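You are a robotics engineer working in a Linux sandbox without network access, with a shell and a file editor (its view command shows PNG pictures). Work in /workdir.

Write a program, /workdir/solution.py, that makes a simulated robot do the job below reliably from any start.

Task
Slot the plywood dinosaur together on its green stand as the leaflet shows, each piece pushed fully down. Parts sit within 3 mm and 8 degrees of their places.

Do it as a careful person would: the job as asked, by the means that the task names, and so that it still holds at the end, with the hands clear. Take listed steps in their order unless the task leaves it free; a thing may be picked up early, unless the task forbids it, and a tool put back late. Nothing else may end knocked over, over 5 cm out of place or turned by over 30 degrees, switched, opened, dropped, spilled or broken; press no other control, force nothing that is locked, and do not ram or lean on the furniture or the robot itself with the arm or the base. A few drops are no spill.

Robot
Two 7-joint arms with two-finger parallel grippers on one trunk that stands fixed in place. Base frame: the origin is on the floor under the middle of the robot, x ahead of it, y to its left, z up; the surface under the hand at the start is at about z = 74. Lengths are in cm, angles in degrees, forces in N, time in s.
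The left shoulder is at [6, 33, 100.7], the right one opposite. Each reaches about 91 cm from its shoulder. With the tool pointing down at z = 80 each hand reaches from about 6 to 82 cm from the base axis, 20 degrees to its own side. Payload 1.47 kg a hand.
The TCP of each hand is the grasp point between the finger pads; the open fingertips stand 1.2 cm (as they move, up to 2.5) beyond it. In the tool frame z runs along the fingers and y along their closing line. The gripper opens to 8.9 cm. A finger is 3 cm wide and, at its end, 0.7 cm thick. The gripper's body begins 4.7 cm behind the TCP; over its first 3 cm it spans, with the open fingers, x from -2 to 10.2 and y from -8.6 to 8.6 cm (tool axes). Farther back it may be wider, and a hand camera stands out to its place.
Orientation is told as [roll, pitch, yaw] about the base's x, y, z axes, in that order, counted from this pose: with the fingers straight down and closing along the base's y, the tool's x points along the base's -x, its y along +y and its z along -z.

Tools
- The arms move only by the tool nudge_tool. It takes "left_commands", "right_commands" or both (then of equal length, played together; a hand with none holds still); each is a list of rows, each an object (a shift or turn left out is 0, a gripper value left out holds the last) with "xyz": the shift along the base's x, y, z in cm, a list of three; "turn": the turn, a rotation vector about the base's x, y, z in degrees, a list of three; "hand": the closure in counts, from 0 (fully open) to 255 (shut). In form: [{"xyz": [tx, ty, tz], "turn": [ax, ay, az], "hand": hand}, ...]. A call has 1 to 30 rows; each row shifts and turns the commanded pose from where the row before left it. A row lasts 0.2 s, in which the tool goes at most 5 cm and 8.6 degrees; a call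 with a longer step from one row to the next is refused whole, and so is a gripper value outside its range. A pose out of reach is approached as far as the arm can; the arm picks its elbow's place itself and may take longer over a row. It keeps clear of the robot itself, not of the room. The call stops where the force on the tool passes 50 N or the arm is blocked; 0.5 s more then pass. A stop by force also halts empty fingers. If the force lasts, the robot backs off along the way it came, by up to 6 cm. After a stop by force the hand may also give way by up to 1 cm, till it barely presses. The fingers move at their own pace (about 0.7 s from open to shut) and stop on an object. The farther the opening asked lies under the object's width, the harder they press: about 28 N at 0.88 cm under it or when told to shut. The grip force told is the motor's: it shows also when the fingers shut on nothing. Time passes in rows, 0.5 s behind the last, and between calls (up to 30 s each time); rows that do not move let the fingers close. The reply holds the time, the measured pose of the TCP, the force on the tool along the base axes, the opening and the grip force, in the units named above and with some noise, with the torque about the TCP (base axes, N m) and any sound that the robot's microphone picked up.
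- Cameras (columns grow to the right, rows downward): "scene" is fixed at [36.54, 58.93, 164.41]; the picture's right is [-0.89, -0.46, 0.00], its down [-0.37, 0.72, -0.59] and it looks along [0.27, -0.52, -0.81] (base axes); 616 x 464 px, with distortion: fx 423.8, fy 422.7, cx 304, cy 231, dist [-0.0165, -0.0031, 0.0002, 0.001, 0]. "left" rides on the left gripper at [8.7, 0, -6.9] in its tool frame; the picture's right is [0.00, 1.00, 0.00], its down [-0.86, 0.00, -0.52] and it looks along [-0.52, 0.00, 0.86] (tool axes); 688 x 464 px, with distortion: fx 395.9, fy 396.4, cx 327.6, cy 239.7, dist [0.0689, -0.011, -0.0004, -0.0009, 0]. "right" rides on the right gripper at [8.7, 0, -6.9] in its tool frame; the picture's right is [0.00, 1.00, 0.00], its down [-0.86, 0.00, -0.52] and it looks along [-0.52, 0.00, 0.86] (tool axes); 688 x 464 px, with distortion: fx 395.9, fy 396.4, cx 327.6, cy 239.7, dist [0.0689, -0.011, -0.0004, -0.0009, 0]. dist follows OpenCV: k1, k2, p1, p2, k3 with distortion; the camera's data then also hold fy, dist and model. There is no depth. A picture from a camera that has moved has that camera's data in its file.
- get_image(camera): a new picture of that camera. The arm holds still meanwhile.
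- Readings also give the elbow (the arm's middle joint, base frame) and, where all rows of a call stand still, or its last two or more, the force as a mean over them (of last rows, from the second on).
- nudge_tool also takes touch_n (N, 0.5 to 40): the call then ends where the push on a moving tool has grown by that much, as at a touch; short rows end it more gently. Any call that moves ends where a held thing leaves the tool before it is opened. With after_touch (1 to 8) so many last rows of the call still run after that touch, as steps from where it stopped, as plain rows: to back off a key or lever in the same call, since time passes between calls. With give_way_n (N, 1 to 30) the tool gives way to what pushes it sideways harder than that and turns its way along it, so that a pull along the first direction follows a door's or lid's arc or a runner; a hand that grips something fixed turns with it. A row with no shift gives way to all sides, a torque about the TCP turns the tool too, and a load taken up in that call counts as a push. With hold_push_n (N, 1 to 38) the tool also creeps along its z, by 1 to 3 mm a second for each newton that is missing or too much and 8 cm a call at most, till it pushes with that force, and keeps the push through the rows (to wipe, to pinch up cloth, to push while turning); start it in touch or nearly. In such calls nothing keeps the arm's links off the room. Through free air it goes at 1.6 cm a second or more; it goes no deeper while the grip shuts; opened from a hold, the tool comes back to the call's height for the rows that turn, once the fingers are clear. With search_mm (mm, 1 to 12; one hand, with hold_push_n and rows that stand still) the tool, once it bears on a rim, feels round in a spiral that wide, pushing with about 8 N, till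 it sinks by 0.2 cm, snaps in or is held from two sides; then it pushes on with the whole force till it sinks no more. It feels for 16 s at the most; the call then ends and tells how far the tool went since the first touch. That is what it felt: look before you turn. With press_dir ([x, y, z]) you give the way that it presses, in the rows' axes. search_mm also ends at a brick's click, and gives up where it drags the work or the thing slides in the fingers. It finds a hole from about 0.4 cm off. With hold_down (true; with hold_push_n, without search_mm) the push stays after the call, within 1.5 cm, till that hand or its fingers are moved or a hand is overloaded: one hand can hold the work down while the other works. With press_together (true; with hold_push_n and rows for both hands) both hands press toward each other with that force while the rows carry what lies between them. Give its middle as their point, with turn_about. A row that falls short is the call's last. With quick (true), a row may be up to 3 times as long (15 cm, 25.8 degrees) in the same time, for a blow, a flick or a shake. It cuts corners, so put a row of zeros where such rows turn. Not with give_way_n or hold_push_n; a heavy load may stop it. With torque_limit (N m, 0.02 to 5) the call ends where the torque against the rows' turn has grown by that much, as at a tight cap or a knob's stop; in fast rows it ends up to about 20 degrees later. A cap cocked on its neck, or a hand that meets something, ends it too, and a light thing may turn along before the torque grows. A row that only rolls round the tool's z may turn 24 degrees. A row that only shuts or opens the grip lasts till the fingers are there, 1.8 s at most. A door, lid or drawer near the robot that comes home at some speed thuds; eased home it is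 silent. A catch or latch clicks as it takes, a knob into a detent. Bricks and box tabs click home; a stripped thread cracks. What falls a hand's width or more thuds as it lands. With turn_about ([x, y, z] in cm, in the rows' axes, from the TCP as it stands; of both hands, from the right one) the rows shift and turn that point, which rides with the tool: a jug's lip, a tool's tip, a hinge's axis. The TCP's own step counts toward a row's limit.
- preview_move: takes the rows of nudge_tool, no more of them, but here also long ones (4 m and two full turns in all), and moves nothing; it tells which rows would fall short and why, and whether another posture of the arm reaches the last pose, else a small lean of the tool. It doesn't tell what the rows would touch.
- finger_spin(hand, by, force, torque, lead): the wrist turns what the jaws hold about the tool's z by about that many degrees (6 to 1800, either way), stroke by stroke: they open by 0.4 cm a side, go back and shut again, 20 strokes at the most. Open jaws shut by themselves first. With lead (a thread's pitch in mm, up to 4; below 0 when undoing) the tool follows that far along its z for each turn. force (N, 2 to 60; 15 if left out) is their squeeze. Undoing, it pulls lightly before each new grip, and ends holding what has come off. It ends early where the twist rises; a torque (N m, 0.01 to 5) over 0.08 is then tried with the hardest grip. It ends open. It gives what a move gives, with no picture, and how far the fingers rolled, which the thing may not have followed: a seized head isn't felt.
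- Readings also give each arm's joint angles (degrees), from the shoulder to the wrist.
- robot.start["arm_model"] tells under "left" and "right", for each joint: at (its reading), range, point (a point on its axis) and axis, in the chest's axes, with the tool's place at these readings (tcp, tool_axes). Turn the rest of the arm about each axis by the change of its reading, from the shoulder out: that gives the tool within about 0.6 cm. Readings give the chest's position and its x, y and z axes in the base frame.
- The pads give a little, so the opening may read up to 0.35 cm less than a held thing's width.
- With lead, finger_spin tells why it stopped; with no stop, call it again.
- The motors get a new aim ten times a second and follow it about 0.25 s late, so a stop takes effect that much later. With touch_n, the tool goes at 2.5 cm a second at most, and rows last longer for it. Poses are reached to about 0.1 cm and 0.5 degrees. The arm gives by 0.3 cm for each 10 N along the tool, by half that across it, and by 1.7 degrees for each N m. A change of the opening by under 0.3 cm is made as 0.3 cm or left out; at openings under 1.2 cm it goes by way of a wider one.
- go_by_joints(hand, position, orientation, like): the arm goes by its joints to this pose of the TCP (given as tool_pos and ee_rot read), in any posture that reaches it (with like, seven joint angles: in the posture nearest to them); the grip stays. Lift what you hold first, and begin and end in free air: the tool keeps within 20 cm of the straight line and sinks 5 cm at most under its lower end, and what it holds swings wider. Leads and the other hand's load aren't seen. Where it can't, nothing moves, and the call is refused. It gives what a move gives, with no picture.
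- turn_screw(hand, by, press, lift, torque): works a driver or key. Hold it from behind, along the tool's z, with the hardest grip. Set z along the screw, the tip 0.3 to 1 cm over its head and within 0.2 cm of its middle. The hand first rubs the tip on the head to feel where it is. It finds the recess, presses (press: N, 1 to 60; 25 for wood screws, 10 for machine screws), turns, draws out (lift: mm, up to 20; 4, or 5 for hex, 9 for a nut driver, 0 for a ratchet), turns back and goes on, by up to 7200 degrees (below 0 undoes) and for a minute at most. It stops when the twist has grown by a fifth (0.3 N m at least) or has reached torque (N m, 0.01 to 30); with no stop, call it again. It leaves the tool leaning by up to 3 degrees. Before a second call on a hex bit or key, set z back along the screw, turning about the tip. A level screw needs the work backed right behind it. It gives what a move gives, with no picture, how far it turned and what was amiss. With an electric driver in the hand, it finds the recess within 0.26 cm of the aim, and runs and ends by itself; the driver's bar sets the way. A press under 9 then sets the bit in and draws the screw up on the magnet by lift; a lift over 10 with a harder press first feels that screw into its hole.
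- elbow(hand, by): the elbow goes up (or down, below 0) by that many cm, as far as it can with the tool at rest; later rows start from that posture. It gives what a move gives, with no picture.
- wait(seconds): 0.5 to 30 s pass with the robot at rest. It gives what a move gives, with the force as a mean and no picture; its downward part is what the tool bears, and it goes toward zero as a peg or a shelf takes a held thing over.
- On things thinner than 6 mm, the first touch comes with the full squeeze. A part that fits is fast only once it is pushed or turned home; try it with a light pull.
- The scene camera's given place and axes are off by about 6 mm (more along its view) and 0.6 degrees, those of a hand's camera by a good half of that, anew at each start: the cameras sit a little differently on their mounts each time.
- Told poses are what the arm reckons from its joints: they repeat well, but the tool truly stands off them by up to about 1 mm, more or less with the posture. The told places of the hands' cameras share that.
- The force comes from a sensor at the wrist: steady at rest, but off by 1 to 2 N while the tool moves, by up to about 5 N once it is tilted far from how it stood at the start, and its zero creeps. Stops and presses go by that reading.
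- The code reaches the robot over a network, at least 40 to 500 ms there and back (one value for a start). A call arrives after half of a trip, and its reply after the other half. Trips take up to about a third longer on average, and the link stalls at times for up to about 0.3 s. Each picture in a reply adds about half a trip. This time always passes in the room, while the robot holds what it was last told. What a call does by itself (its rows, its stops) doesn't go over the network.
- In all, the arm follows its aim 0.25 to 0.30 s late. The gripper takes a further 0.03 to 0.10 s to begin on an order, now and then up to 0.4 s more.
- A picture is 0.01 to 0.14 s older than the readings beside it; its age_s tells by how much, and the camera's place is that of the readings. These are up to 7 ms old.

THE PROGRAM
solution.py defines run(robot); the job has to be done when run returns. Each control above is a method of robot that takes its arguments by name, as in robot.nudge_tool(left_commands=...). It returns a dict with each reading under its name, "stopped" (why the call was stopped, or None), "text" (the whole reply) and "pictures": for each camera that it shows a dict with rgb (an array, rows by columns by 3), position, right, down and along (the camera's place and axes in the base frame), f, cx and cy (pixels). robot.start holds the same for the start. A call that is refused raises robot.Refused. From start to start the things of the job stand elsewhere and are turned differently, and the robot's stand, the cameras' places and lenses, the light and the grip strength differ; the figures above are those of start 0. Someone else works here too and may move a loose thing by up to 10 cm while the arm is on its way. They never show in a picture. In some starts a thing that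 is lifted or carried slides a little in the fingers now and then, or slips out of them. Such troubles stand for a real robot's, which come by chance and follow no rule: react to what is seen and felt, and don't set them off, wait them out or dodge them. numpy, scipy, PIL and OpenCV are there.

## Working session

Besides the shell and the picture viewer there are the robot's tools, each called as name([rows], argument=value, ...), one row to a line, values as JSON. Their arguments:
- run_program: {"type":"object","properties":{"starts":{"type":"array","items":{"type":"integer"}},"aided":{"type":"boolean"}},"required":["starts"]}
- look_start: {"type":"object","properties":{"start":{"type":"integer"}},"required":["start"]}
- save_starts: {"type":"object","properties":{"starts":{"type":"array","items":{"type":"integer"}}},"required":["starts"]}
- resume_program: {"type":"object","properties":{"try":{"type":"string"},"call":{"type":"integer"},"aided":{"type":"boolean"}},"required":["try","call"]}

Start 0 reads:
time_s: 0.0
left_tool_pos: [38.7, 6.19, 106.55]
left_ee_rot: [0.1, 0.0, -0.1]
left_wrist_force: [0.0, 0.0, 0.0]
left_wrist_torque: [0.0, 0.0, 0.0]
left_grip_width: 8.88
left_finger_force: 0.1
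left_joint angles: [33.2, -11.0, 5.5, 112.4, 1.0, 78.6, -141.6]
left_elbow: [5.29, 32.8, 130.49]
right_tool_pos: [39.16, -24.67, 109.17]
right_ee_rot: [0.0, 0.0, 0.0]
right_wrist_force: [0.0, 0.0, 0.0]
right_wrist_torque: [0.0, 0.0, 0.0]
right_grip_width: 8.88
right_finger_force: 0.0
right_joint angles: [76.0, -40.2, -41.6, 120.0, -25.4, 92.1, -139.2]
right_elbow: [5.5, -49.31, 125.6]
chest position: [-0.02, 0.02, 100.7]
chest axes: [[1.0, -0.0002, 0.0], [0.0002, 1.0, 0.0], [0.0, 0.0, 1.0]]
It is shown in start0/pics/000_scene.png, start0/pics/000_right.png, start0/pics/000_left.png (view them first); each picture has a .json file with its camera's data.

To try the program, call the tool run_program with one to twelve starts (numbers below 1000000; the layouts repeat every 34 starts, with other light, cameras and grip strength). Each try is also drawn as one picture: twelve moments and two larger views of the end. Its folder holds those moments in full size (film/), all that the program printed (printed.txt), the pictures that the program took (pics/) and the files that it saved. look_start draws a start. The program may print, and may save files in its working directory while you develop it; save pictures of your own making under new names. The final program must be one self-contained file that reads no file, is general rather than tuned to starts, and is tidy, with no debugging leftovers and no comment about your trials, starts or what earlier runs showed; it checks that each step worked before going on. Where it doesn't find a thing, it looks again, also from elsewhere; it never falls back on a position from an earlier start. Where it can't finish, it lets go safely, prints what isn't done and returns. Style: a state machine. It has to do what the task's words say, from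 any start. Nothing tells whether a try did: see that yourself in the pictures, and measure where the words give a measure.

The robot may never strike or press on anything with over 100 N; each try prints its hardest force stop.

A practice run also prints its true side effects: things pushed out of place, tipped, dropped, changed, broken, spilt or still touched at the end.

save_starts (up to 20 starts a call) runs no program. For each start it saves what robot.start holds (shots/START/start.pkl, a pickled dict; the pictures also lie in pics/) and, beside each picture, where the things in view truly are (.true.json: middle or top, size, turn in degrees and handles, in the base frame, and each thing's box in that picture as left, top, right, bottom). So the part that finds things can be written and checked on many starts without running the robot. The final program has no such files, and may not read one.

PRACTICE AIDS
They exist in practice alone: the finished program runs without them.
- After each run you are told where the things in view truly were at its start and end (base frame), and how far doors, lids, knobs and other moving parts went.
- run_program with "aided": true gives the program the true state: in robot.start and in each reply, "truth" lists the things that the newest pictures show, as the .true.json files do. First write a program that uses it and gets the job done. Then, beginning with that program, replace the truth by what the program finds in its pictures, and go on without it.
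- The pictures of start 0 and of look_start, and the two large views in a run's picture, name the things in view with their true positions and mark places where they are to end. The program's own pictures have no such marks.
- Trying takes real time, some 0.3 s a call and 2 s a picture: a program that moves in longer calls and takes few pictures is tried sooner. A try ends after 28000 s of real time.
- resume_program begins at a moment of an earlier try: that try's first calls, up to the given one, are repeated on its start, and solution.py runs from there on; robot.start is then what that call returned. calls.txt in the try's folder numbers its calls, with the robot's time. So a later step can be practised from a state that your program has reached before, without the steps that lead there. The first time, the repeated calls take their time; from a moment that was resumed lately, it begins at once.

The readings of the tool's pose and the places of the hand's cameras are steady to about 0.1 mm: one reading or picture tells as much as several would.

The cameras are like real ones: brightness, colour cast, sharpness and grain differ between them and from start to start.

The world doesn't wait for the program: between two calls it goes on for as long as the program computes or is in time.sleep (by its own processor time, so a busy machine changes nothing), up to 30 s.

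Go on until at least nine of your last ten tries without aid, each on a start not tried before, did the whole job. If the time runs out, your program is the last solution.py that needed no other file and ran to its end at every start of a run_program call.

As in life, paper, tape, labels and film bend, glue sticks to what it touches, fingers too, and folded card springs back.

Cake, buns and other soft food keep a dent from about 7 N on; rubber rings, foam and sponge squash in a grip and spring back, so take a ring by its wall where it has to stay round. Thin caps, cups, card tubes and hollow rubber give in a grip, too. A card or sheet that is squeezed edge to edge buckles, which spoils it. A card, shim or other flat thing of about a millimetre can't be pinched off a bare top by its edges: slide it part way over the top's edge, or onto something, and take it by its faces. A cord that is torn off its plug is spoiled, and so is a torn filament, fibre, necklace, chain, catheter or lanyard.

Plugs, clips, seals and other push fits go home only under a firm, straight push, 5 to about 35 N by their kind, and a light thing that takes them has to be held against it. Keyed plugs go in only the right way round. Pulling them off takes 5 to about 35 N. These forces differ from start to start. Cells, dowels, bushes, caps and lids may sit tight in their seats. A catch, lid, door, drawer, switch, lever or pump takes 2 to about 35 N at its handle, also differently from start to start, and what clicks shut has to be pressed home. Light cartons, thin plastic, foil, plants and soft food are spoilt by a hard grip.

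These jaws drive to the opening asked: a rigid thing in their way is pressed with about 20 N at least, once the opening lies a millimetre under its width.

```bash
cd /workdir && ls -laR . | head -50 && cat start0/pics/*.json; nproc; free -g; python3 -c "import cv2, scipy, numpy; print(cv2.__version__, scipy.__version__, numpy.__version__)"; python3 --version; pip list 2>/dev/null
```

```text
.:
total 16
drwxr-xr-x  4 agent agent 4096 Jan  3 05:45 .
drwxr-xr-x 22 root  root  4096 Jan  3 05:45 ..
drwxr-xr-x  2 agent agent 4096 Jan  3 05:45 pics
drwxr-xr-x  3 agent agent 4096 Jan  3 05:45 start0

./pics:
total 8
drwxr-xr-x 2 agent agent 4096 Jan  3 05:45 .
drwxr-xr-x 4 agent agent 4096 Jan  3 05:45 ..

./start0:
total 12
drwxr-xr-x 3 agent agent 4096 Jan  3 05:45 .
drwxr-xr-x 4 agent agent 4096 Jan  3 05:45 ..
drwxr-xr-x 2 agent agent 4096 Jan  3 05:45 pics

./start0/pics:
total 1052
drwxr-xr-x 2 agent agent   4096 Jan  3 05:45 .
drwxr-xr-x 3 agent agent   4096 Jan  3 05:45 ..
-rw-r--r-- 1 agent agent    271 Jan  1  1970 000_left.json
-rw-r--r-- 1 agent agent 354810 Jan  1  1970 000_left.png
-rw-r--r-- 1 agent agent    275 Jan  1  1970 000_right.json
-rw-r--r-- 1 agent agent 324872 Jan  1  1970 000_right.png
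-rw-r--r-- 1 agent agent    271 Jan  1  1970 000_scene.json
-rw-r--r-- 1 agent agent 370996 Jan  1  1970 000_scene.png
{"position": [29.95, 6.17, 113.39], "right": [0.0022, 1.0, 0.0015], "down": [0.8554, -0.0026, 0.5179], "along": [0.5179, 0.0001, -0.8554], "f": 395.9, "cx": 327.6, "cy": 239.7, "fy": 396.4, "dist": [0.0689, -0.011, -0.0004, -0.0009, 0], "model": "radial", "age_s": 0.053}{"position": [30.36, -24.69, 116.08], "right": [0.0015, 1.0, -0.0003], "down": [0.8553, -0.0011, 0.5182], "along": [0.5182, -0.0011, -0.8553], "f": 395.9, "cx": 327.6, "cy": 239.7, "fy": 396.4, "dist": [0.0689, -0.011, -0.0004, -0.0009, 0], "model": "radial", "age_s": 0.037}{"position": [36.54, 58.93, 164.41], "right": [-0.89, -0.4559, 0.0], "down": [-0.3688, 0.7201, -0.5878], "along": [0.268, -0.5231, -0.809], "f": 423.8, "cx": 304.0, "cy": 231.0, "fy": 422.7, "dist": [-0.0165, -0.0031, 0.0002, 0.001, 0], "model": "radial", "age_s": 0.112}2
               total        used        free      shared  buff/cache   available
Mem:               3           0           3           0           0           3
Swap:              0           0           0
4.12.0 1.16.1 2.3.5
Python 3.13.15
```

View /workdir/start0/pics/000_scene.png

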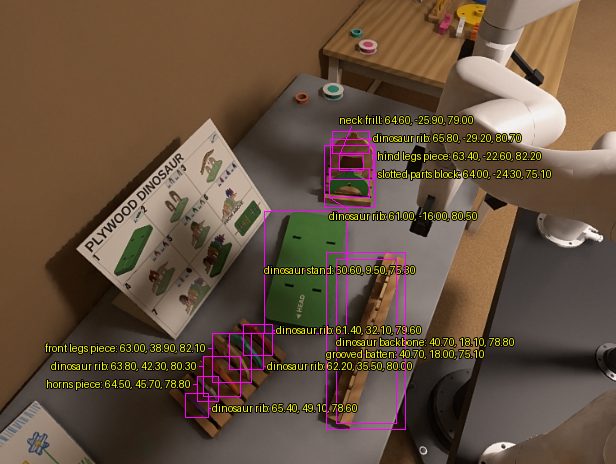

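View /workdir/start0/pics/000_right.png

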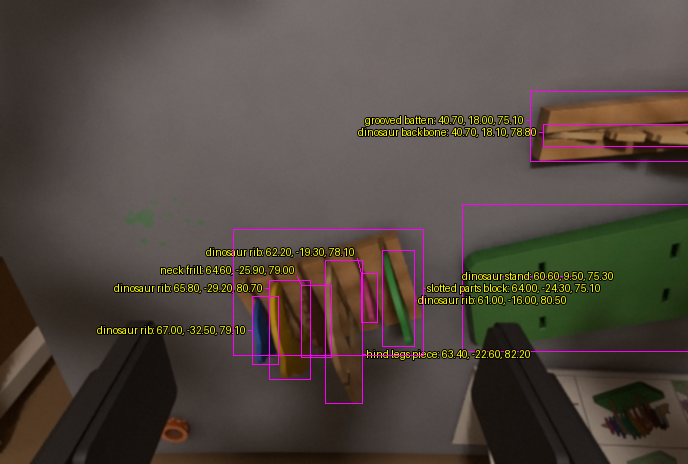

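View /workdir/start0/pics/000_left.png

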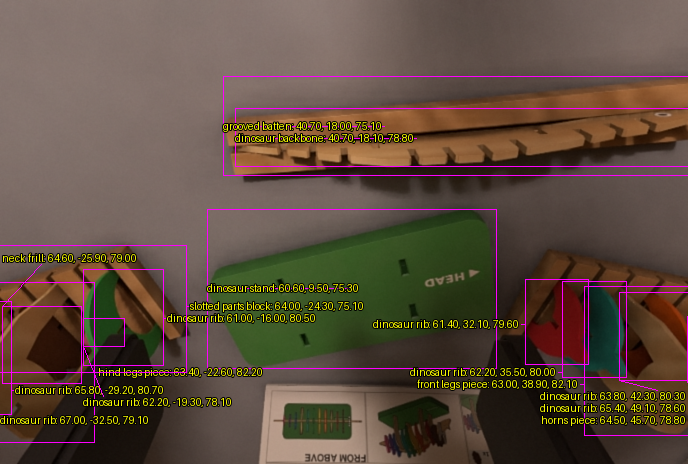

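save_starts(starts=[0,1,2,3,4,5,6,7,8,9,10,11,12,13,14,15,16,17,18,19])

```text
shots/0: start.pkl, pics/000_scene.true.json, pics/000_right.true.json, pics/000_left.true.json
shots/1: start.pkl, pics/000_scene.true.json, pics/000_right.true.json, pics/000_left.true.json
shots/2: start.pkl, pics/000_scene.true.json, pics/000_right.true.json, pics/000_left.true.json
shots/3: start.pkl, pics/000_scene.true.json, pics/000_right.true.json, pics/000_left.true.json
shots/4: start.pkl, pics/000_scene.true.json, pics/000_right.true.json, pics/000_left.true.json
shots/5: start.pkl, pics/000_scene.true.json, pics/000_right.true.json, pics/000_left.true.json
shots/6: start.pkl, pics/000_scene.true.json, pics/000_right.true.json, pics/000_left.true.json
shots/7: start.pkl, pics/000_scene.true.json, pics/000_right.true.json, pics/000_left.true.json
shots/8: start.pkl, pics/000_scene.true.json, pics/000_right.true.json, pics/000_left.true.json
shots/9: start.pkl, pics/000_scene.true.json, pics/000_right.true.json, pics/000_left.true.json
shots/10: start.pkl, pics/000_scene.true.json, pics/000_right.true.json, pics/000_left.true.json
shots/11: start.pkl, pics/000_scene.true.json, pics/000_right.true.json, pics/000_left.true.json
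shots/12: start.pkl, pics/000_scene.true.json, pics/000_right.true.json, pics/000_left.true.json
shots/13: start.pkl, pics/000_scene.true.json, pics/000_right.true.json, pics/000_left.true.json
shots/14: start.pkl, pics/000_scene.true.json, pics/000_right.true.json, pics/000_left.true.json
shots/15: start.pkl, pics/000_scene.true.json, pics/000_right.true.json, pics/000_left.true.json
shots/16: start.pkl, pics/000_scene.true.json, pics/000_right.true.json, pics/000_left.true.json
shots/17: start.pkl, pics/000_scene.true.json, pics/000_right.true.json, pics/000_left.true.json
shots/18: start.pkl, pics/000_scene.true.json, pics/000_right.true.json, pics/000_left.true.json
shots/19: start.pkl, pics/000_scene.true.json, pics/000_right.true.json, pics/000_left.true.json
```

look_start(start=1)

```text
time_s: 0.0
left_tool_pos: [42.44, 18.36, 103.18]
left_ee_rot: [0.1, 0.0, -0.1]
left_wrist_force: [0.0, 0.0, 0.0]
left_wrist_torque: [0.0, 0.0, 0.0]
left_grip_width: 8.89
left_finger_force: 0.0
left_joint angles: [39.0, -17.3, -14.9, 123.2, -4.7, 73.6, -154.0]
left_elbow: [3.89, 36.49, 130.2]
right_tool_pos: [43.84, -14.86, 103.62]
right_ee_rot: [-0.1, 0.1, -0.1]
right_wrist_force: [0.0, 0.0, 0.0]
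right_wrist_torque: [0.0, 0.0, 0.0]
right_grip_width: 8.89
right_finger_force: 0.1
right_joint angles: [83.3, -19.0, -50.1, 117.2, -15.0, 75.8, -141.4]
right_elbow: [9.19, -39.79, 129.49]
chest position: [-0.01, 0.0, 100.7]
chest axes: [[1.0, -0.0002, 0.0], [0.0002, 1.0, 0.0], [0.0, 0.0, 1.0]]
pictures: runs/002_start1/pics/000_scene.png, runs/002_start1/pics/000_right.png, runs/002_start1/pics/000_left.png
```

```bash
cd /workdir && ls shots/0 shots/0/pics; cat shots/0/pics/000_scene.true.json; echo; python3 -c "
import pickle
d=pickle.load(open('shots/0/start.pkl','rb'))
for k,v in d.items():
    if k=='pictures':
        for c,p in v.items(): print(c,{a:(b if a!='rgb' else b.shape) for a,b in p.items()})
    else: print(k,v)
"
```

```text
shots/0:
pics
start.pkl

shots/0/pics:
000_left.json
000_left.png
000_left.true.json
000_right.json
000_right.png
000_right.true.json
000_scene.json
000_scene.png
000_scene.true.json
{"time_s": 0.0, "things": [{"name": "dinosaur stand", "centre": [60.6, 9.5, 75.3], "size": [32.0, 15.0, 2.6], "yaw": -74.0, "tilt": 0, "foot_top_z": [74.0, 76.6], "box": [264, 211, 346, 333]}, {"name": "dinosaur backbone", "centre": [40.7, 18.1, 78.8], "size": [41.5, 0.6, 8.1], "yaw": -85.0, "tilt": 0, "foot_top_z": [74.8, 82.8], "box": [336, 259, 396, 423]}, {"name": "front legs piece", "centre": [63.0, 38.9, 82.1], "size": [0.6, 9.4, 14.7], "yaw": -103.0, "tilt": 0, "foot_top_z": [74.8, 89.5], "box": [212, 333, 251, 382]}, {"name": "hind legs piece", "centre": [63.4, -22.6, 82.2], "size": [0.6, 11.6, 14.8], "yaw": -70.0, "tilt": 0, "foot_top_z": [74.8, 89.6], "box": [330, 139, 373, 179]}, {"name": "dinosaur rib", "centre": [61.4, 32.1, 79.6], "size": [0.6, 8.0, 9.6], "yaw": -103.0, "tilt": 0, "foot_top_z": [74.8, 84.4], "box": [243, 324, 272, 355]},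 {"name": "dinosaur rib", "centre": [63.8, 42.3, 80.3], "size": [0.6, 10.0, 10.9], "yaw": -103.0, "tilt": 0, "foot_top_z": [74.8, 85.7], "box": [203, 356, 240, 396]}, {"name": "dinosaur rib", "centre": [65.8, -29.2, 80.7], "size": [0.6, 11.4, 11.8], "yaw": -70.0, "tilt": 0, "foot_top_z": [74.8, 86.6], "box": [332, 131, 369, 153]}, {"name": "dinosaur rib", "centre": [61.0, -16.0, 80.5], "size": [0.6, 10.8, 11.3], "yaw": -70.0, "tilt": 0, "foot_top_z": [74.8, 86.1], "box": [329, 168, 369, 197]}, {"name": "dinosaur rib", "centre": [62.2, 35.5, 80.0], "size": [0.6, 9.4, 10.4], "yaw": -103.0, "tilt": 0, "foot_top_z": [74.8, 85.2], "box": [229, 333, 263, 369]}, {"name": "dinosaur rib", "centre": [67.0, -32.5, 79.1], "size": [0.6, 7.0, 8.7], "yaw": -70.0, "tilt": 0, "foot_top_z": [74.8, 83.5]}, {"name": "dinosaur rib", "centre": [65.4, 49.1, 78.6], "size": [0.6, 5.6, 7.7], "yaw": -103.0, "tilt": 0, "foot_top_z": [74.8, 82.5], "box": [185, 393, 208, 417]}, {"name": "dinosaur rib", "centre": [62.2, -19.3, 78.1], "size": [0.6, 4.4, 6.6], "yaw": -70.0, "tilt": 0, "foot_top_z": [74.8, 81.4]}, {"name": "neck frill", "centre": [64.6, -25.9, 79.0], "size": [0.6, 9.8, 8.5], "yaw": -70.0, "tilt": 0, "foot_top_z": [74.8, 83.3], "box": [339, 155, 363, 170]}, {"name": "horns piece", "centre": [64.5, 45.7, 78.8], "size": [0.6, 4.6, 8.1], "yaw": -103.0, "tilt": 1, "foot_top_z": [74.7, 82.9], "box": [197, 376, 218, 401]}, {"name": "grooved batten", "centre": [40.7, 18.0, 75.1], "size": [42.0, 5.0, 2.2], "yaw": -85.0, "tilt": 0, "foot_top_z": [74.0, 76.2], "box": [326, 252, 405, 429]}, {"name": "slotted parts block", "centre": [64.0, -24.3, 75.1], "size": [21.5, 13.0, 2.2], "yaw": -70.0, "tilt": 0, "foot_top_z": [74.0, 76.2], "box": [324, 145, 374, 207]}]}
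stopped None
text time_s: 0.0
left_tool_pos: [38.7, 6.19, 106.55]
left_ee_rot: [0.1, 0.0, -0.1]
left_wrist_force: [0.0, 0.0, 0.0]
left_wrist_torque: [0.0, 0.0, 0.0]
left_grip_width: 8.88
left_finger_force: 0.1
left_joint angles: [33.2, -11.0, 5.5, 112.4, 1.0, 78.6, -141.6]
left_elbow: [5.29, 32.8, 130.49]
right_tool_pos: [39.16, -24.67, 109.17]
right_ee_rot: [0.0, 0.0, 0.0]
right_wrist_force: [0.0, 0.0, 0.0]
right_wrist_torque: [0.0, 0.0, 0.0]
right_grip_width: 8.88
right_finger_force: 0.0
right_joint angles: [76.0, -40.2, -41.6, 120.0, -25.4, 92.1, -139.2]
right_elbow: [5.5, -49.31, 125.6]
chest position: [-0.02, 0.02, 100.7]
chest axes: [[1.0, -0.0002, 0.0], [0.0002, 1.0, 0.0], [0.0, 0.0, 1.0]]
time_s 0.0
left_tool_pos [38.7, 6.19, 106.55]
left_ee_rot [0.1, 0.0, -0.1]
left_wrist_force [0.0, 0.0, 0.0]
left_wrist_torque [0.0, 0.0, 0.0]
left_grip_width 8.88
left_finger_force 0.1
left_joint angles [33.2, -11.0, 5.5, 112.4, 1.0, 78.6, -141.6]
left_elbow [5.29, 32.8, 130.49]
right_tool_pos [39.16, -24.67, 109.17]
right_ee_rot [0.0, 0.0, 0.0]
right_wrist_force [0.0, 0.0, 0.0]
right_wrist_torque [0.0, 0.0, 0.0]
right_grip_width 8.88
right_finger_force 0.0
right_joint angles [76.0, -40.2, -41.6, 120.0, -25.4, 92.1, -139.2]
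right_elbow [5.5, -49.31, 125.6]
chest position [-0.02, 0.02, 100.7]
chest axes [[1.0, -0.0002, 0.0], [0.0002, 1.0, 0.0], [0.0, 0.0, 1.0]]
scene {'position': array([ 36.54,  58.93, 164.41]), 'right': array([-0.89  , -0.4559,  0.    ]), 'down': array([-0.3688,  0.7201, -0.5878]), 'along': array([ 0.268 , -0.5231, -0.809 ]), 'f': 423.8, 'cx': 304.0, 'cy': 231.0, 'fy': 422.7, 'dist': array([-0.0165, -0.0031,  0.0002,  0.001 ,  0.    ]), 'model': 'radial', 'age_s': 0.112, 'rgb': (464, 616, 3)}
right {'position': array([ 30.36, -24.69, 116.08]), 'right': array([ 1.5e-03,  1.0e+00, -3.0e-04]), 'down': array([ 0.8553, -0.0011,  0.5182]), 'along': array([ 0.5182, -0.0011, -0.8553]), 'f': 395.9, 'cx': 327.6, 'cy': 239.7, 'fy': 396.4, 'dist': array([ 0.0689, -0.011 , -0.0004, -0.0009,  0.    ]), 'model': 'radial', 'age_s': 0.037, 'rgb': (464, 688, 3)}
left {'position': array([ 29.95,   6.17, 113.39]), 'right': array([0.0022, 1.    , 0.0015]), 'down': array([ 0.8554, -0.0026,  0.5179]), 'along': array([ 5.179e-01,  1.000e-04, -8.554e-01]), 'f': 395.9, 'cx': 327.6, 'cy': 239.7, 'fy': 396.4, 'dist': array([ 0.0689, -0.011 , -0.0004, -0.0009,  0.    ]), 'model': 'radial', 'age_s': 0.053, 'rgb': (464, 688, 3)}
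arm_model {'left': {'at': [33.24, -11.0, 5.51, 112.43, 0.98, 78.59, -141.62], 'range': [[-175.0, 175.0], [-116.0, 118.0], [-175.0, 175.0], [-3.0, 181.0], [-175.0, 175.0], [-95.0, 178.0], [-175.0, 175.0]], 'point': [[6.0, 33.0, 0.0], [6.0, 33.0, 0.0], [1.32, 36.06, 28.76], [5.34, 32.83, 29.76], [32.75, 10.89, 30.54], [32.75, 10.89, 30.54], [38.7, 6.18, 20.83]], 'axis': [[0.0, 0.0, -1.0], [0.5482, 0.8364, 0.0], [0.1596, -0.1046, -0.9816], [0.6245, 0.7808, 0.0183], [-0.7676, 0.6093, 0.1989], [0.6219, 0.7831, 0.0016], [-0.0002, -0.0019, 1.0]], 'slides': [False, False, False, False, False, False, False], 'tcp': [38.7, 6.21, 5.85], 'tool_axes': [[-1.0, 0.0013, -0.0002], [0.0013, 1.0, 0.0019], [0.0002, 0.0019, -1.0]]}, 'right': {'at': [75.96, -40.25, -41.63, 120.02, -25.45, 92.07, -139.18], 'range': [[-175.0, 175.0], [-116.0, 118.0], [-175.0, 175.0], [-3.0, 181.0], [-175.0, 175.0], [-95.0, 178.0], [-175.0, 175.0]], 'point': [[6.0, -33.0, 0.0], [6.0, -33.0, 0.0], [1.41, -51.37, 22.36], [5.52, -49.31, 24.9], [33.4, -29.62, 33.14], [33.4, -29.62, 33.14], [39.16, -24.65, 23.44]], 'axis': [[0.0, 0.0, 1.0], [-0.9701, 0.2426, 0.0], [-0.1568, -0.6268, 0.7633], [-0.6021, 0.6733, 0.4292], [0.7563, 0.6532, 0.0363], [-0.6536, 0.7568, -0.0002], [0.0003, 0.0, -1.0]], 'slides': [False, False, False, False, False, False, False], 'tcp': [39.16, -24.65, 8.46], 'tool_axes': [[-1.0, 0.0002, -0.0003], [0.0002, 1.0, 0.0], [0.0003, 0.0, -1.0]]}}
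```

View /workdir/runs/002_start1/pics/000_scene.png

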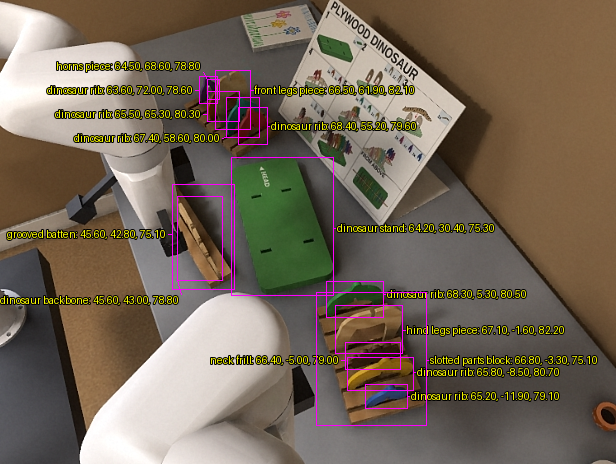

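save_starts(starts=[20,21,22,23,24,25,26,27,28,29,30,31,32,33])

```text
shots/20: start.pkl, pics/000_scene.true.json, pics/000_right.true.json, pics/000_left.true.json
shots/21: start.pkl, pics/000_scene.true.json, pics/000_right.true.json, pics/000_left.true.json
shots/22: start.pkl, pics/000_scene.true.json, pics/000_right.true.json, pics/000_left.true.json
shots/23: start.pkl, pics/000_scene.true.json, pics/000_right.true.json, pics/000_left.true.json
shots/24: start.pkl, pics/000_scene.true.json, pics/000_right.true.json, pics/000_left.true.json
shots/25: start.pkl, pics/000_scene.true.json, pics/000_right.true.json, pics/000_left.true.json
shots/26: start.pkl, pics/000_scene.true.json, pics/000_right.true.json, pics/000_left.true.json
shots/27: start.pkl, pics/000_scene.true.json, pics/000_right.true.json, pics/000_left.true.json
shots/28: start.pkl, pics/000_scene.true.json, pics/000_right.true.json, pics/000_left.true.json
shots/29: start.pkl, pics/000_scene.true.json, pics/000_right.true.json, pics/000_left.true.json
shots/30: start.pkl, pics/000_scene.true.json, pics/000_right.true.json, pics/000_left.true.json
shots/31: start.pkl, pics/000_scene.true.json, pics/000_right.true.json, pics/000_left.true.json
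shots/32: start.pkl, pics/000_scene.true.json, pics/000_right.true.json, pics/000_left.true.json
shots/33: start.pkl, pics/000_scene.true.json, pics/000_right.true.json, pics/000_left.true.json
```

```bash
cd /workdir && mkdir -p dev view && cat > dev/layouts.py <<'E'
import json,pickle,sys
import numpy as np
def things(s):
    out={}
    for c in ['scene','left','right']:
        for t in json.load(open(f'shots/{s}/pics/000_{c}.true.json'))['things']:
            out[(t['name'],tuple(t['centre']))]=t
    return list(out.values())
if __name__=='__main__':
  for s in range(34):
    T=things(s)
    d=pickle.load(open(f'shots/{s}/start.pkl','rb'))
    print(s,'L',d['left_tool_pos'],'R',d['right_tool_pos'],'cam',d['pictures']['scene']['position'],d['chest position'], d['pictures']['left']['rgb'].shape, d['pictures']['left']['f'],d['pictures']['scene']['rgb'].shape, d['pictures']['scene']['f'])
    for t in T:
        if t['name'] in('dinosaur stand','dinosaur backbone','slotted parts block') or t['name'] not in ('dinosaur rib','front legs piece','hind legs piece','neck frill','horns piece','grooved batten'):
            print('    ',t['name'],t['centre'],t['size'],t['yaw'])
    P=[t for t in T if t['size'][0]<1]
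    P.sort(key=lambda t:t['centre'][1])
    print('    ',' '.join(f"{t['name'].replace('dinosaur ','')[:3]}{t['size'][1]}x{t['size'][2]}" for t in P))
E
python3 dev/layouts.py
```

```text
0 L [38.7, 6.19, 106.55] R [39.16, -24.67, 109.17] cam [ 36.54  58.93 164.41] [-0.02, 0.02, 100.7] (464, 688, 3) 395.9 (464, 616, 3) 423.8
     dinosaur stand [60.6, 9.5, 75.3] [32.0, 15.0, 2.6] -74.0
     dinosaur backbone [40.7, 18.1, 78.8] [41.5, 0.6, 8.1] -85.0
     slotted parts block [64.0, -24.3, 75.1] [21.5, 13.0, 2.2] -70.0
     rib7.0x8.7 rib11.4x11.8 nec9.8x8.5 hin11.6x14.8 rib4.4x6.6 rib10.8x11.3 rib8.0x9.6 rib9.4x10.4 fro9.4x14.7 rib10.0x10.9 hor4.6x8.1 rib5.6x7.7
1 L [42.44, 18.36, 103.18] R [43.84, -14.86, 103.62] cam [ 42.56 -29.65 164.18] [-0.01, 0.0, 100.7] (464, 688, 3) 395.9 (464, 616, 3) 515.9
     dinosaur stand [64.2, 30.4, 75.3] [32.0, 15.0, 2.6] -100.0
     dinosaur backbone [45.6, 43.0, 78.8] [41.5, 0.6, 8.1] -83.0
     slotted parts block [66.8, -3.3, 75.1] [21.5, 13.0, 2.2] -100.0
     rib7.0x8.7 rib11.4x11.8 nec9.8x8.5 hin11.6x14.8 rib4.4x6.6 rib10.8x11.3 rib8.0x9.6 rib9.4x10.4 fro9.4x14.7 rib10.0x10.9 hor4.6x8.1 rib5.6x7.7
2 L [38.6, 6.48, 107.8] R [45.98, -31.28, 102.44] cam [ 19.3   79.38 145.65] [0.0, 0.0, 100.69] (464, 688, 3) 395.9 (464, 616, 3) 440.3
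     dinosaur stand [57.1, 14.5, 75.3] [32.0, 15.0, 2.6] -75.0
     dinosaur backbone [35.2, 11.8, 78.8] [41.5, 0.6, 8.1] -90.0
     slotted parts block [60.8, -17.6, 75.1] [21.5, 13.0, 2.2] -89.0
     rib7.0x8.7 rib11.4x11.8 nec9.8x8.5 hin11.6x14.8 rib4.4x6.6 rib10.8x11.3 rib8.0x9.6 rib9.4x10.4 fro9.4x14.7 rib10.0x10.9 hor4.6x8.1 rib5.6x7.7
3 L [40.36, 22.69, 106.18] R [38.41, -7.59, 107.08] cam [ 28.79 -12.63 167.54] [-0.01, -0.01, 100.71] (464, 688, 3) 395.9 (464, 616, 3) 606.0
     dinosaur stand [72.8, 30.7, 75.3] [32.0, 15.0, 2.6] -107.0
     dinosaur backbone [52.0, 21.7, 78.8] [41.5, 0.6, 8.1] -80.0
     rib7.0x8.7 rib11.4x11.8 nec9.8x8.5 hin11.6x14.8 rib4.4x6.6 rib10.8x11.3 rib8.0x9.6 rib9.4x10.4 fro9.4x14.7 rib10.0x10.9 hor4.6x8.1 rib5.6x7.7
4 L [39.16, 24.71, 110.31] R [43.49, -15.89, 100.3] cam [ -7.23 -12.29 192.22] [0.03, 0.0, 100.69] (464, 688, 3) 395.9 (464, 616, 3) 606.0
     dinosaur stand [65.2, 31.4, 75.3] [32.0, 15.0, 2.6] -87.0
     dinosaur backbone [47.9, 38.9, 78.8] [41.5, 0.6, 8.1] -95.0
     slotted parts block [65.9, 0.6, 75.1] [21.5, 13.0, 2.2] -79.0
     rib7.0x8.7 rib11.4x11.8 nec9.8x8.5 hin11.6x14.8 rib4.4x6.6 rib10.8x11.3 rib8.0x9.6 rib9.4x10.4 fro9.4x14.7 rib10.0x10.9 hor4.6x8.1 rib5.6x7.7
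5 L [35.92, 15.61, 109.05] R [56.58, -34.62, 101.78] cam [ 17.44  65.52 161.1 ] [0.0, 0.0, 100.69] (464, 688, 3) 395.9 (464, 616, 3) 443.9
     dinosaur stand [68.1, 19.5, 75.3] [32.0, 15.0, 2.6] -77.0
     dinosaur backbone [51.5, 12.6, 78.8] [41.5, 0.6, 8.1] -94.0
     slotted parts block [73.7, -14.2, 75.1] [21.5, 13.0, 2.2] -100.0
     rib7.0x8.7 rib11.4x11.8 nec9.8x8.5 hin11.6x14.8 rib4.4x6.6 rib10.8x11.3 rib8.0x9.6 rib9.4x10.4 fro9.4x14.7 rib10.0x10.9 hor4.6x8.1 rib5.6x7.7
6 L [38.4, 7.59, 109.79] R [44.15, -23.81, 106.84] cam [  7.05  80.54 186.66] [-0.01, -0.0, 100.7] (464, 688, 3) 395.9 (464, 616, 3) 606.0
     dinosaur stand [57.4, 16.3, 75.3] [32.0, 15.0, 2.6] -83.0
     dinosaur backbone [40.9, 16.7, 78.8] [41.5, 0.6, 8.1] -84.0
     slotted parts block [65.1, -19.0, 75.1] [21.5, 13.0, 2.2] -95.0
     rib7.0x8.7 rib11.4x11.8 nec9.8x8.5 hin11.6x14.8 rib4.4x6.6 rib10.8x11.3 rib8.0x9.6 rib9.4x10.4 fro9.4x14.7 rib10.0x10.9 hor4.6x8.1 rib5.6x7.7
7 L [43.85, 14.79, 100.32] R [36.88, -13.0, 108.16] cam [ 47.43 -30.95 165.24] [0.0, 0.01, 100.71] (464, 688, 3) 395.9 (464, 616, 3) 494.2
     dinosaur stand [70.1, 24.6, 75.3] [32.0, 15.0, 2.6] -105.0
     dinosaur backbone [50.2, 22.2, 78.8] [41.5, 0.6, 8.1] -89.0
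     rib7.0x8.7 rib11.4x11.8 nec9.8x8.5 hin11.6x14.8 rib4.4x6.6 rib10.8x11.3 rib8.0x9.6 rib9.4x10.4 fro9.4x14.7 rib10.0x10.9 hor4.6x8.1 rib5.6x7.7
8 L [41.17, 21.1, 103.97] R [45.49, -22.56, 99.64] cam [ 20.56  81.48 151.28] [-0.0, -0.01, 100.68] (464, 688, 3) 395.9 (464, 616, 3) 418.2
     dinosaur stand [60.7, 24.4, 75.3] [32.0, 15.0, 2.6] -85.0
     dinosaur backbone [45.4, 14.0, 78.8] [41.5, 0.6, 8.1] -96.0
     slotted parts block [62.4, -6.8, 75.1] [21.5, 13.0, 2.2] -107.0
     rib7.0x8.7 rib11.4x11.8 nec9.8x8.5 hin11.6x14.8 rib4.4x6.6 rib10.8x11.3 rib8.0x9.6 rib9.4x10.4 fro9.4x14.7 rib10.0x10.9 hor4.6x8.1 rib5.6x7.7
9 L [43.92, 14.58, 100.45] R [42.47, -18.49, 101.28] cam [ 31.56  85.97 195.2 ] [-0.01, 0.01, 100.69] (464, 688, 3) 395.9 (464, 616, 3) 557.1
     dinosaur stand [67.2, 19.9, 75.3] [32.0, 15.0, 2.6] -84.0
     dinosaur backbone [51.9, 29.2, 78.8] [41.5, 0.6, 8.1] -90.0
     slotted parts block [72.9, -13.4, 75.1] [21.5, 13.0, 2.2] -85.0
     rib7.0x8.7 rib11.4x11.8 nec9.8x8.5 hin11.6x14.8 rib4.4x6.6 rib10.8x11.3 rib8.0x9.6 rib9.4x10.4 fro9.4x14.7 rib10.0x10.9 hor4.6x8.1 rib5.6x7.7
10 L [42.79, 17.62, 106.88] R [42.86, -17.44, 100.31] cam [ 20.43  90.28 189.11] [-0.01, 0.0, 100.71] (464, 688, 3) 395.9 (464, 616, 3) 579.5
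     dinosaur stand [66.7, 19.1, 75.3] [32.0, 15.0, 2.6] -86.0
     dinosaur backbone [48.4, 14.6, 78.8] [41.5, 0.6, 8.1] -104.0
     slotted parts block [73.4, -12.6, 75.1] [21.5, 13.0, 2.2] -100.0
     rib7.0x8.7 rib11.4x11.8 nec9.8x8.5 hin11.6x14.8 rib4.4x6.6 rib10.8x11.3 rib8.0x9.6 rib9.4x10.4 fro9.4x14.7 rib10.0x10.9 hor4.6x8.1 rib5.6x7.7
11 L [45.66, 7.51, 103.43] R [38.06, -26.29, 107.47] cam [ 12.36  76.35 146.36] [0.0, 0.01, 100.7] (464, 688, 3) 395.9 (464, 616, 3) 581.3
     dinosaur stand [60.0, 15.5, 75.3] [32.0, 15.0, 2.6] -99.0
     dinosaur backbone [43.1, 14.6, 78.8] [41.5, 0.6, 8.1] -96.0
     slotted parts block [60.3, -18.8, 75.1] [21.5, 13.0, 2.2] -101.0
     rib7.0x8.7 rib11.4x11.8 nec9.8x8.5 hin11.6x14.8 rib4.4x6.6 rib10.8x11.3 rib8.0x9.6 rib9.4x10.4 fro9.4x14.7 rib10.0x10.9 hor4.6x8.1 rib5.6x7.7
12 L [48.32, 62.57, 101.15] R [34.97, -17.64, 109.9] cam [ 44.73  84.1  154.94] [-0.0, 0.0, 100.7] (464, 688, 3) 395.9 (464, 616, 3) 438.6
     dinosaur stand [72.2, 14.5, 75.3] [32.0, 15.0, 2.6] -98.0
     dinosaur backbone [51.8, 17.0, 78.8] [41.5, 0.6, 8.1] -98.0
     slotted parts block [69.9, 47.9, 75.1] [21.5, 13.0, 2.2] -82.0
     rib7.0x8.7 rib11.4x11.8 nec9.8x8.5 hin11.6x14.8 rib4.4x6.6 rib10.8x11.3 rib8.0x9.6 rib9.4x10.4 fro9.4x14.7 rib10.0x10.9 hor4.6x8.1 rib5.6x7.7
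13 L [52.62, 34.71, 104.92] R [38.11, -9.1, 110.24] cam [ 16.99  14.75 212.57] [-0.0, 0.01, 100.7] (464, 688, 3) 395.9 (464, 616, 3) 606.0
     dinosaur stand [55.2, 31.4, 75.3] [32.0, 15.0, 2.6] -94.0
     dinosaur backbone [39.4, 25.1, 78.8] [41.5, 0.6, 8.1] -95.0
     dinosaur leaflet [84.1, 21.7, 87.3] [42.0, 19.3, 26.5] -95.0
     rib7.0x8.7 rib11.4x11.8 nec9.8x8.5 hin11.6x14.8 rib4.4x6.6 rib10.8x11.3 rib8.0x9.6 rib9.4x10.4 fro9.4x14.7 rib10.0x10.9 hor4.6x8.1 rib5.6x7.7
14 L [43.38, 16.07, 103.63] R [40.18, -22.99, 108.15] cam [  4.26 -88.38 213.38] [0.0, -0.02, 100.7] (464, 688, 3) 395.9 (464, 616, 3) 606.0
     dinosaur stand [68.5, 15.6, 75.3] [32.0, 15.0, 2.6] -89.0
     dinosaur backbone [50.4, 14.1, 78.8] [41.5, 0.6, 8.1] -73.0
     rib7.0x8.7 rib11.4x11.8 nec9.8x8.5 hin11.6x14.8 rib4.4x6.6 rib10.8x11.3 rib8.0x9.6 rib9.4x10.4 fro9.4x14.7 rib10.0x10.9 hor4.6x8.1 rib5.6x7.7
15 L [43.23, 16.41, 101.91] R [60.92, -25.88, 99.7] cam [ 41.28  72.65 161.64] [-0.01, 0.01, 100.71] (464, 688, 3) 395.9 (464, 616, 3) 408.1
     dinosaur stand [68.9, 20.4, 75.3] [32.0, 15.0, 2.6] -77.0
     dinosaur backbone [50.8, 26.2, 78.8] [41.5, 0.6, 8.1] -81.0
     slotted parts block [72.2, -14.4, 75.1] [21.5, 13.0, 2.2] -61.0
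     rib7.0x8.7 rib11.4x11.8 nec9.8x8.5 hin11.6x14.8 rib4.4x6.6 rib10.8x11.3 rib8.0x9.6 rib9.4x10.4 fro9.4x14.7 rib10.0x10.9 hor4.6x8.1 rib5.6x7.7
16 L [38.21, 26.11, 109.44] R [43.13, -16.57, 104.06] cam [ 30.55 -19.26 167.85] [0.02, 0.01, 100.7] (464, 688, 3) 395.9 (464, 616, 3) 576.4
     dinosaur stand [57.2, 30.8, 75.3] [32.0, 15.0, 2.6] -85.0
     dinosaur backbone [42.5, 40.6, 78.8] [41.5, 0.6, 8.1] -86.0
     slotted parts block [68.1, -0.8, 75.1] [21.5, 13.0, 2.2] -98.0
     rib7.0x8.7 rib11.4x11.8 nec9.8x8.5 hin11.6x14.8 rib4.4x6.6 rib10.8x11.3 rib8.0x9.6 rib9.4x10.4 fro9.4x14.7 rib10.0x10.9 hor4.6x8.1 rib5.6x7.7
17 L [41.55, 20.52, 106.64] R [44.9, -11.27, 103.94] cam [  5.69  86.66 144.1 ] [-0.0, -0.02, 100.7] (464, 688, 3) 395.9 (464, 616, 3) 553.5
     dinosaur stand [59.6, 30.0, 75.3] [32.0, 15.0, 2.6] -99.0
     dinosaur backbone [38.0, 30.1, 78.8] [41.5, 0.6, 8.1] -98.0
     slotted parts block [63.3, 0.1, 75.1] [21.5, 13.0, 2.2] -96.0
     rib7.0x8.7 rib11.4x11.8 nec9.8x8.5 hin11.6x14.8 rib4.4x6.6 rib10.8x11.3 rib8.0x9.6 rib9.4x10.4 fro9.4x14.7 rib10.0x10.9 hor4.6x8.1 rib5.6x7.7
18 L [44.92, 11.02, 103.87] R [41.55, -20.53, 102.72] cam [ 10.93 -96.97 114.18] [-0.0, 0.03, 100.7] (464, 688, 3) 395.9 (464, 616, 3) 606.0
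     dinosaur stand [58.3, 21.8, 75.3] [32.0, 15.0, 2.6] -88.0
     dinosaur backbone [45.7, 18.3, 78.8] [41.5, 0.6, 8.1] -92.0
     slotted parts block [61.6, -14.9, 75.1] [21.5, 13.0, 2.2] -63.0
     rib7.0x8.7 rib11.4x11.8 nec9.8x8.5 hin11.6x14.8 rib4.4x6.6 rib10.8x11.3 rib8.0x9.6 rib9.4x10.4 fro9.4x14.7 rib10.0x10.9
19 L [38.86, 4.76, 110.29] R [45.58, -38.58, 105.53] cam [ 11.7  -58.17 139.5 ] [-0.01, 0.0, 100.69] (464, 688, 3) 395.9 (464, 616, 3) 606.0
     dinosaur stand [65.0, 10.8, 75.3] [32.0, 15.0, 2.6] -96.0
     dinosaur backbone [45.6, 17.1, 78.8] [41.5, 0.6, 8.1] -94.0
     slotted parts block [64.2, -23.6, 75.1] [21.5, 13.0, 2.2] -72.0
     rib7.0x8.7 rib11.4x11.8 nec9.8x8.5 hin11.6x14.8 rib4.4x6.6 rib10.8x11.3 rib8.0x9.6 rib9.4x10.4 fro9.4x14.7 rib10.0x10.9 hor4.6x8.1 rib5.6x7.7
20 L [41.47, 20.47, 101.73] R [41.48, -20.53, 107.42] cam [ 25.48  76.9  162.51] [0.0, 0.0, 100.69] (464, 688, 3) 395.9 (464, 616, 3) 459.0
     dinosaur stand [63.3, 24.6, 75.3] [32.0, 15.0, 2.6] -85.0
     dinosaur backbone [40.5, 31.1, 78.8] [41.5, 0.6, 8.1] -85.0
     slotted parts block [63.0, -6.4, 75.1] [21.5, 13.0, 2.2] -68.0
     rib7.0x8.7 rib11.4x11.8 nec9.8x8.5 hin11.6x14.8 rib4.4x6.6 rib10.8x11.3 rib8.0x9.6 rib9.4x10.4 fro9.4x14.7 rib10.0x10.9 hor4.6x8.1 rib5.6x7.7
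21 L [47.7, 63.45, 100.52] R [39.15, -24.64, 106.69] cam [ 39.32 -13.83 183.51] [0.02, -0.0, 100.7] (464, 688, 3) 395.9 (464, 616, 3) 496.3
     dinosaur stand [70.6, 16.2, 75.3] [32.0, 15.0, 2.6] -87.0
     dinosaur backbone [50.3, 19.4, 78.8] [41.5, 0.6, 8.1] -84.0
     slotted parts block [68.0, 49.7, 75.1] [21.5, 13.0, 2.2] -94.0
     slotted parts block [62.6, -16.3, 75.1] [21.5, 13.0, 2.2] -92.0
     rib7.0x8.7 rib11.4x11.8 nec9.8x8.5 hin11.6x14.8 rib4.4x6.6 rib10.8x11.3 rib8.0x9.6 rib9.4x10.4 fro9.4x14.7 rib10.0x10.9 hor4.6x8.1 rib5.6x7.7
22 L [43.8, 14.89, 102.48] R [46.98, -25.41, 102.22] cam [ 30.97  82.06 193.44] [-0.01, -0.0, 100.7] (464, 688, 3) 395.9 (464, 616, 3) 583.0
     dinosaur stand [70.1, 15.6, 75.3] [32.0, 15.0, 2.6] 132.0
     dinosaur backbone [46.1, 7.6, 78.8] [41.5, 0.6, 8.1] -92.0
     slotted parts block [71.6, -15.5, 75.1] [21.5, 13.0, 2.2] -99.0
     rib7.0x8.7 rib11.4x11.8 nec9.8x8.5 hin11.6x14.8 rib4.4x6.6 rib10.8x11.3 rib8.0x9.6 rib9.4x10.4 fro9.4x14.7 rib10.0x10.9 hor4.6x8.1 rib5.6x7.7
23 L [44.49, 12.59, 102.03] R [41.32, -20.9, 109.02] cam [  7.62  84.19 136.72] [0.01, -0.0, 100.71] (464, 688, 3) 395.9 (464, 616, 3) 505.5
     dinosaur stand [57.5, 20.9, 75.3] [32.0, 15.0, 2.6] -91.0
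     dinosaur backbone [40.1, 25.4, 78.8] [41.5, 0.6, 8.1] -89.0
     slotted parts block [63.0, -11.3, 75.1] [21.5, 13.0, 2.2] -76.0
     rib7.0x8.7 rib11.4x11.8 nec9.8x8.5 hin11.6x14.8 rib4.4x6.6 rib10.8x11.3 rib8.0x9.6 rib9.4x10.4 fro9.4x14.7 rib10.0x10.9 hor4.6x8.1 rib5.6x7.7
24 L [45.59, 7.95, 102.91] R [40.45, -29.07, 105.15] cam [ 36.24  -1.26 182.92] [-0.0, 0.01, 100.7] (464, 688, 3) 395.9 (464, 616, 3) 503.3
     dinosaur stand [67.6, 9.4, 75.3] [32.0, 15.0, 2.6] 120.0
     dinosaur backbone [45.9, 8.5, 78.8] [41.5, 0.6, 8.1] -89.0
     slotted parts block [61.4, -22.8, 75.1] [21.5, 13.0, 2.2] -98.0
     rib7.0x8.7 rib11.4x11.8 nec9.8x8.5 hin11.6x14.8 rib4.4x6.6 rib10.8x11.3 rib8.0x9.6 rib9.4x10.4 fro9.4x14.7 rib10.0x10.9 hor4.6x8.1 rib5.6x7.7
25 L [41.89, 19.85, 103.68] R [44.85, -11.36, 100.27] cam [  6.92  83.05 140.47] [-0.0, -0.0, 100.69] (464, 688, 3) 395.9 (464, 616, 3) 529.4
     dinosaur stand [57.9, 26.4, 75.3] [32.0, 15.0, 2.6] -95.0
     dinosaur backbone [34.9, 29.9, 78.8] [41.5, 0.6, 8.1] -92.0
     slotted parts block [61.5, -4.7, 75.1] [21.5, 13.0, 2.2] -57.0
     rib7.0x8.7 rib11.4x11.8 nec9.8x8.5 hin11.6x14.8 rib4.4x6.6 rib10.8x11.3 rib8.0x9.6 rib9.4x10.4 fro9.4x14.7 rib10.0x10.9 hor4.6x8.1 rib5.6x7.7
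26 L [44.69, 12.03, 102.67] R [43.0, -17.09, 102.1] cam [ 23.72  86.22 144.78] [-0.01, -0.0, 100.68] (464, 688, 3) 395.9 (464, 616, 3) 469.1
     dinosaur stand [62.0, 20.5, 75.3] [32.0, 15.0, 2.6] -99.0
     dinosaur backbone [47.0, 19.9, 78.8] [41.5, 0.6, 8.1] -90.0
     slotted parts block [66.3, -11.4, 75.1] [21.5, 13.0, 2.2] -72.0
     rib7.0x8.7 rib11.4x11.8 nec9.8x8.5 hin11.6x14.8 rib4.4x6.6 rib10.8x11.3 rib8.0x9.6 rib9.4x10.4 fro9.4x14.7 rib10.0x10.9 hor4.6x8.1 rib5.6x7.7
27 L [40.57, 22.29, 109.61] R [41.86, -19.77, 108.25] cam [ 31.54 -23.   170.  ] [-0.0, -0.0, 100.68] (464, 688, 3) 395.9 (464, 616, 3) 606.0
     dinosaur stand [71.6, 23.9, 75.3] [32.0, 15.0, 2.6] -100.0
     dinosaur backbone [52.2, 33.6, 78.8] [41.5, 0.6, 8.1] -91.0
     slotted parts block [69.7, -8.5, 75.1] [21.5, 13.0, 2.2] -58.0
     rib7.0x8.7 rib11.4x11.8 nec9.8x8.5 hin11.6x14.8 rib4.4x6.6 rib10.8x11.3 rib8.0x9.6 rib9.4x10.4 fro9.4x14.7 rib10.0x10.9 hor4.6x8.1 rib5.6x7.7
28 L [41.43, 20.68, 102.57] R [42.86, -17.38, 101.48] cam [ -8.32  79.76 137.89] [0.0, -0.02, 100.69] (464, 688, 3) 395.9 (464, 616, 3) 591.7
     dinosaur stand [55.8, 26.0, 75.3] [32.0, 15.0, 2.6] -81.0
     dinosaur backbone [37.3, 36.2, 78.8] [41.5, 0.6, 8.1] -89.0
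     slotted parts block [54.4, -5.8, 75.1] [21.5, 13.0, 2.2] -84.0
     rib7.0x8.7 rib11.4x11.8 nec9.8x8.5 hin11.6x14.8 rib4.4x6.6 rib10.8x11.3 rib8.0x9.6 rib9.4x10.4 fro9.4x14.7 rib10.0x10.9 hor4.6x8.1 rib5.6x7.7
29 L [41.85, 19.8, 104.92] R [48.27, -9.53, 100.7] cam [ 23.67  67.51 169.6 ] [0.01, -0.01, 100.71] (464, 688, 3) 395.9 (464, 616, 3) 560.1
     dinosaur stand [65.8, 30.1, 75.3] [32.0, 15.0, 2.6] -98.0
     dinosaur backbone [44.8, 26.8, 78.8] [41.5, 0.6, 8.1] -93.0
     slotted parts block [66.0, -0.9, 75.1] [21.5, 13.0, 2.2] -78.0
     rib7.0x8.7 rib11.4x11.8 nec9.8x8.5 hin11.6x14.8 rib4.4x6.6 rib10.8x11.3 rib8.0x9.6 rib9.4x10.4 fro9.4x14.7 rib10.0x10.9 hor4.6x8.1 rib5.6x7.7
30 L [37.74, 10.45, 108.81] R [40.94, -21.57, 105.33] cam [ 14.57  79.57 156.41] [-0.01, 0.03, 100.69] (464, 688, 3) 395.9 (464, 616, 3) 449.0
     dinosaur stand [64.3, 20.5, 75.3] [32.0, 15.0, 2.6] -85.0
     dinosaur backbone [42.9, 17.9, 78.8] [41.5, 0.6, 8.1] -90.0
     slotted parts block [56.4, -13.1, 75.1] [21.5, 13.0, 2.2] -97.0
     rib7.0x8.7 rib11.4x11.8 nec9.8x8.5 hin11.6x14.8 rib4.4x6.6 rib10.8x11.3 rib8.0x9.6 rib9.4x10.4 fro9.4x14.7 rib10.0x10.9 hor4.6x8.1 rib5.6x7.7
31 L [42.08, 19.27, 106.63] R [37.45, -11.39, 110.39] cam [ 29.82  91.51 159.47] [0.0, 0.01, 100.69] (464, 688, 3) 395.9 (464, 616, 3) 481.3
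     dinosaur stand [72.4, 31.5, 75.3] [32.0, 15.0, 2.6] -87.0
     dinosaur backbone [51.1, 22.9, 78.8] [41.5, 0.6, 8.1] -88.0
     rib7.0x8.7 rib11.4x11.8 nec9.8x8.5 hin11.6x14.8 rib4.4x6.6 rib10.8x11.3 rib8.0x9.6 rib9.4x10.4 fro9.4x14.7 rib10.0x10.9 hor4.6x8.1 rib5.6x7.7
32 L [42.78, 17.6, 101.15] R [36.06, -15.34, 108.53] cam [ 29.74  15.27 178.64] [0.01, 0.01, 100.7] (464, 688, 3) 395.9 (464, 616, 3) 502.5
     dinosaur stand [70.7, 19.6, 75.3] [32.0, 15.0, 2.6] -104.0
     dinosaur backbone [47.7, 17.1, 78.8] [41.5, 0.6, 8.1] -100.0
     rib7.0x8.7 rib11.4x11.8 nec9.8x8.5 hin11.6x14.8 rib4.4x6.6 rib10.8x11.3 rib8.0x9.6 rib9.4x10.4 fro9.4x14.7 rib10.0x10.9 hor4.6x8.1 rib5.6x7.7
33 L [38.72, 6.01, 109.91] R [42.53, -28.14, 101.6] cam [ 28.1  -83.24 173.38] [0.01, -0.01, 100.7] (464, 688, 3) 395.9 (464, 616, 3) 606.0
     dinosaur stand [66.1, 10.1, 75.3] [32.0, 15.0, 2.6] -87.0
     dinosaur backbone [47.0, 5.9, 78.8] [41.5, 0.6, 8.1] -84.0
     slotted parts block [68.4, -21.2, 75.1] [21.5, 13.0, 2.2] -90.0
     rib7.0x8.7 rib11.4x11.8 nec9.8x8.5 hin11.6x14.8 rib4.4x6.6 rib10.8x11.3 rib8.0x9.6 rib9.4x10.4 fro9.4x14.7 rib10.0x10.9 hor4.6x8.1 rib5.6x7.7
```

```bash
cd /workdir && python3 -c "
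import cv2,numpy as np
for k in range(3):
    ims=[cv2.resize(cv2.imread(f'shots/{s}/pics/000_scene.png'),(616,464)) for s in range(k*9,k*9+9)]
    cv2.imwrite(f'view/scenes{k}.png',np.vstack([np.hstack(ims[i*3:i*3+3]) for i in range(3)]))
"
```

```text
(no output)
```

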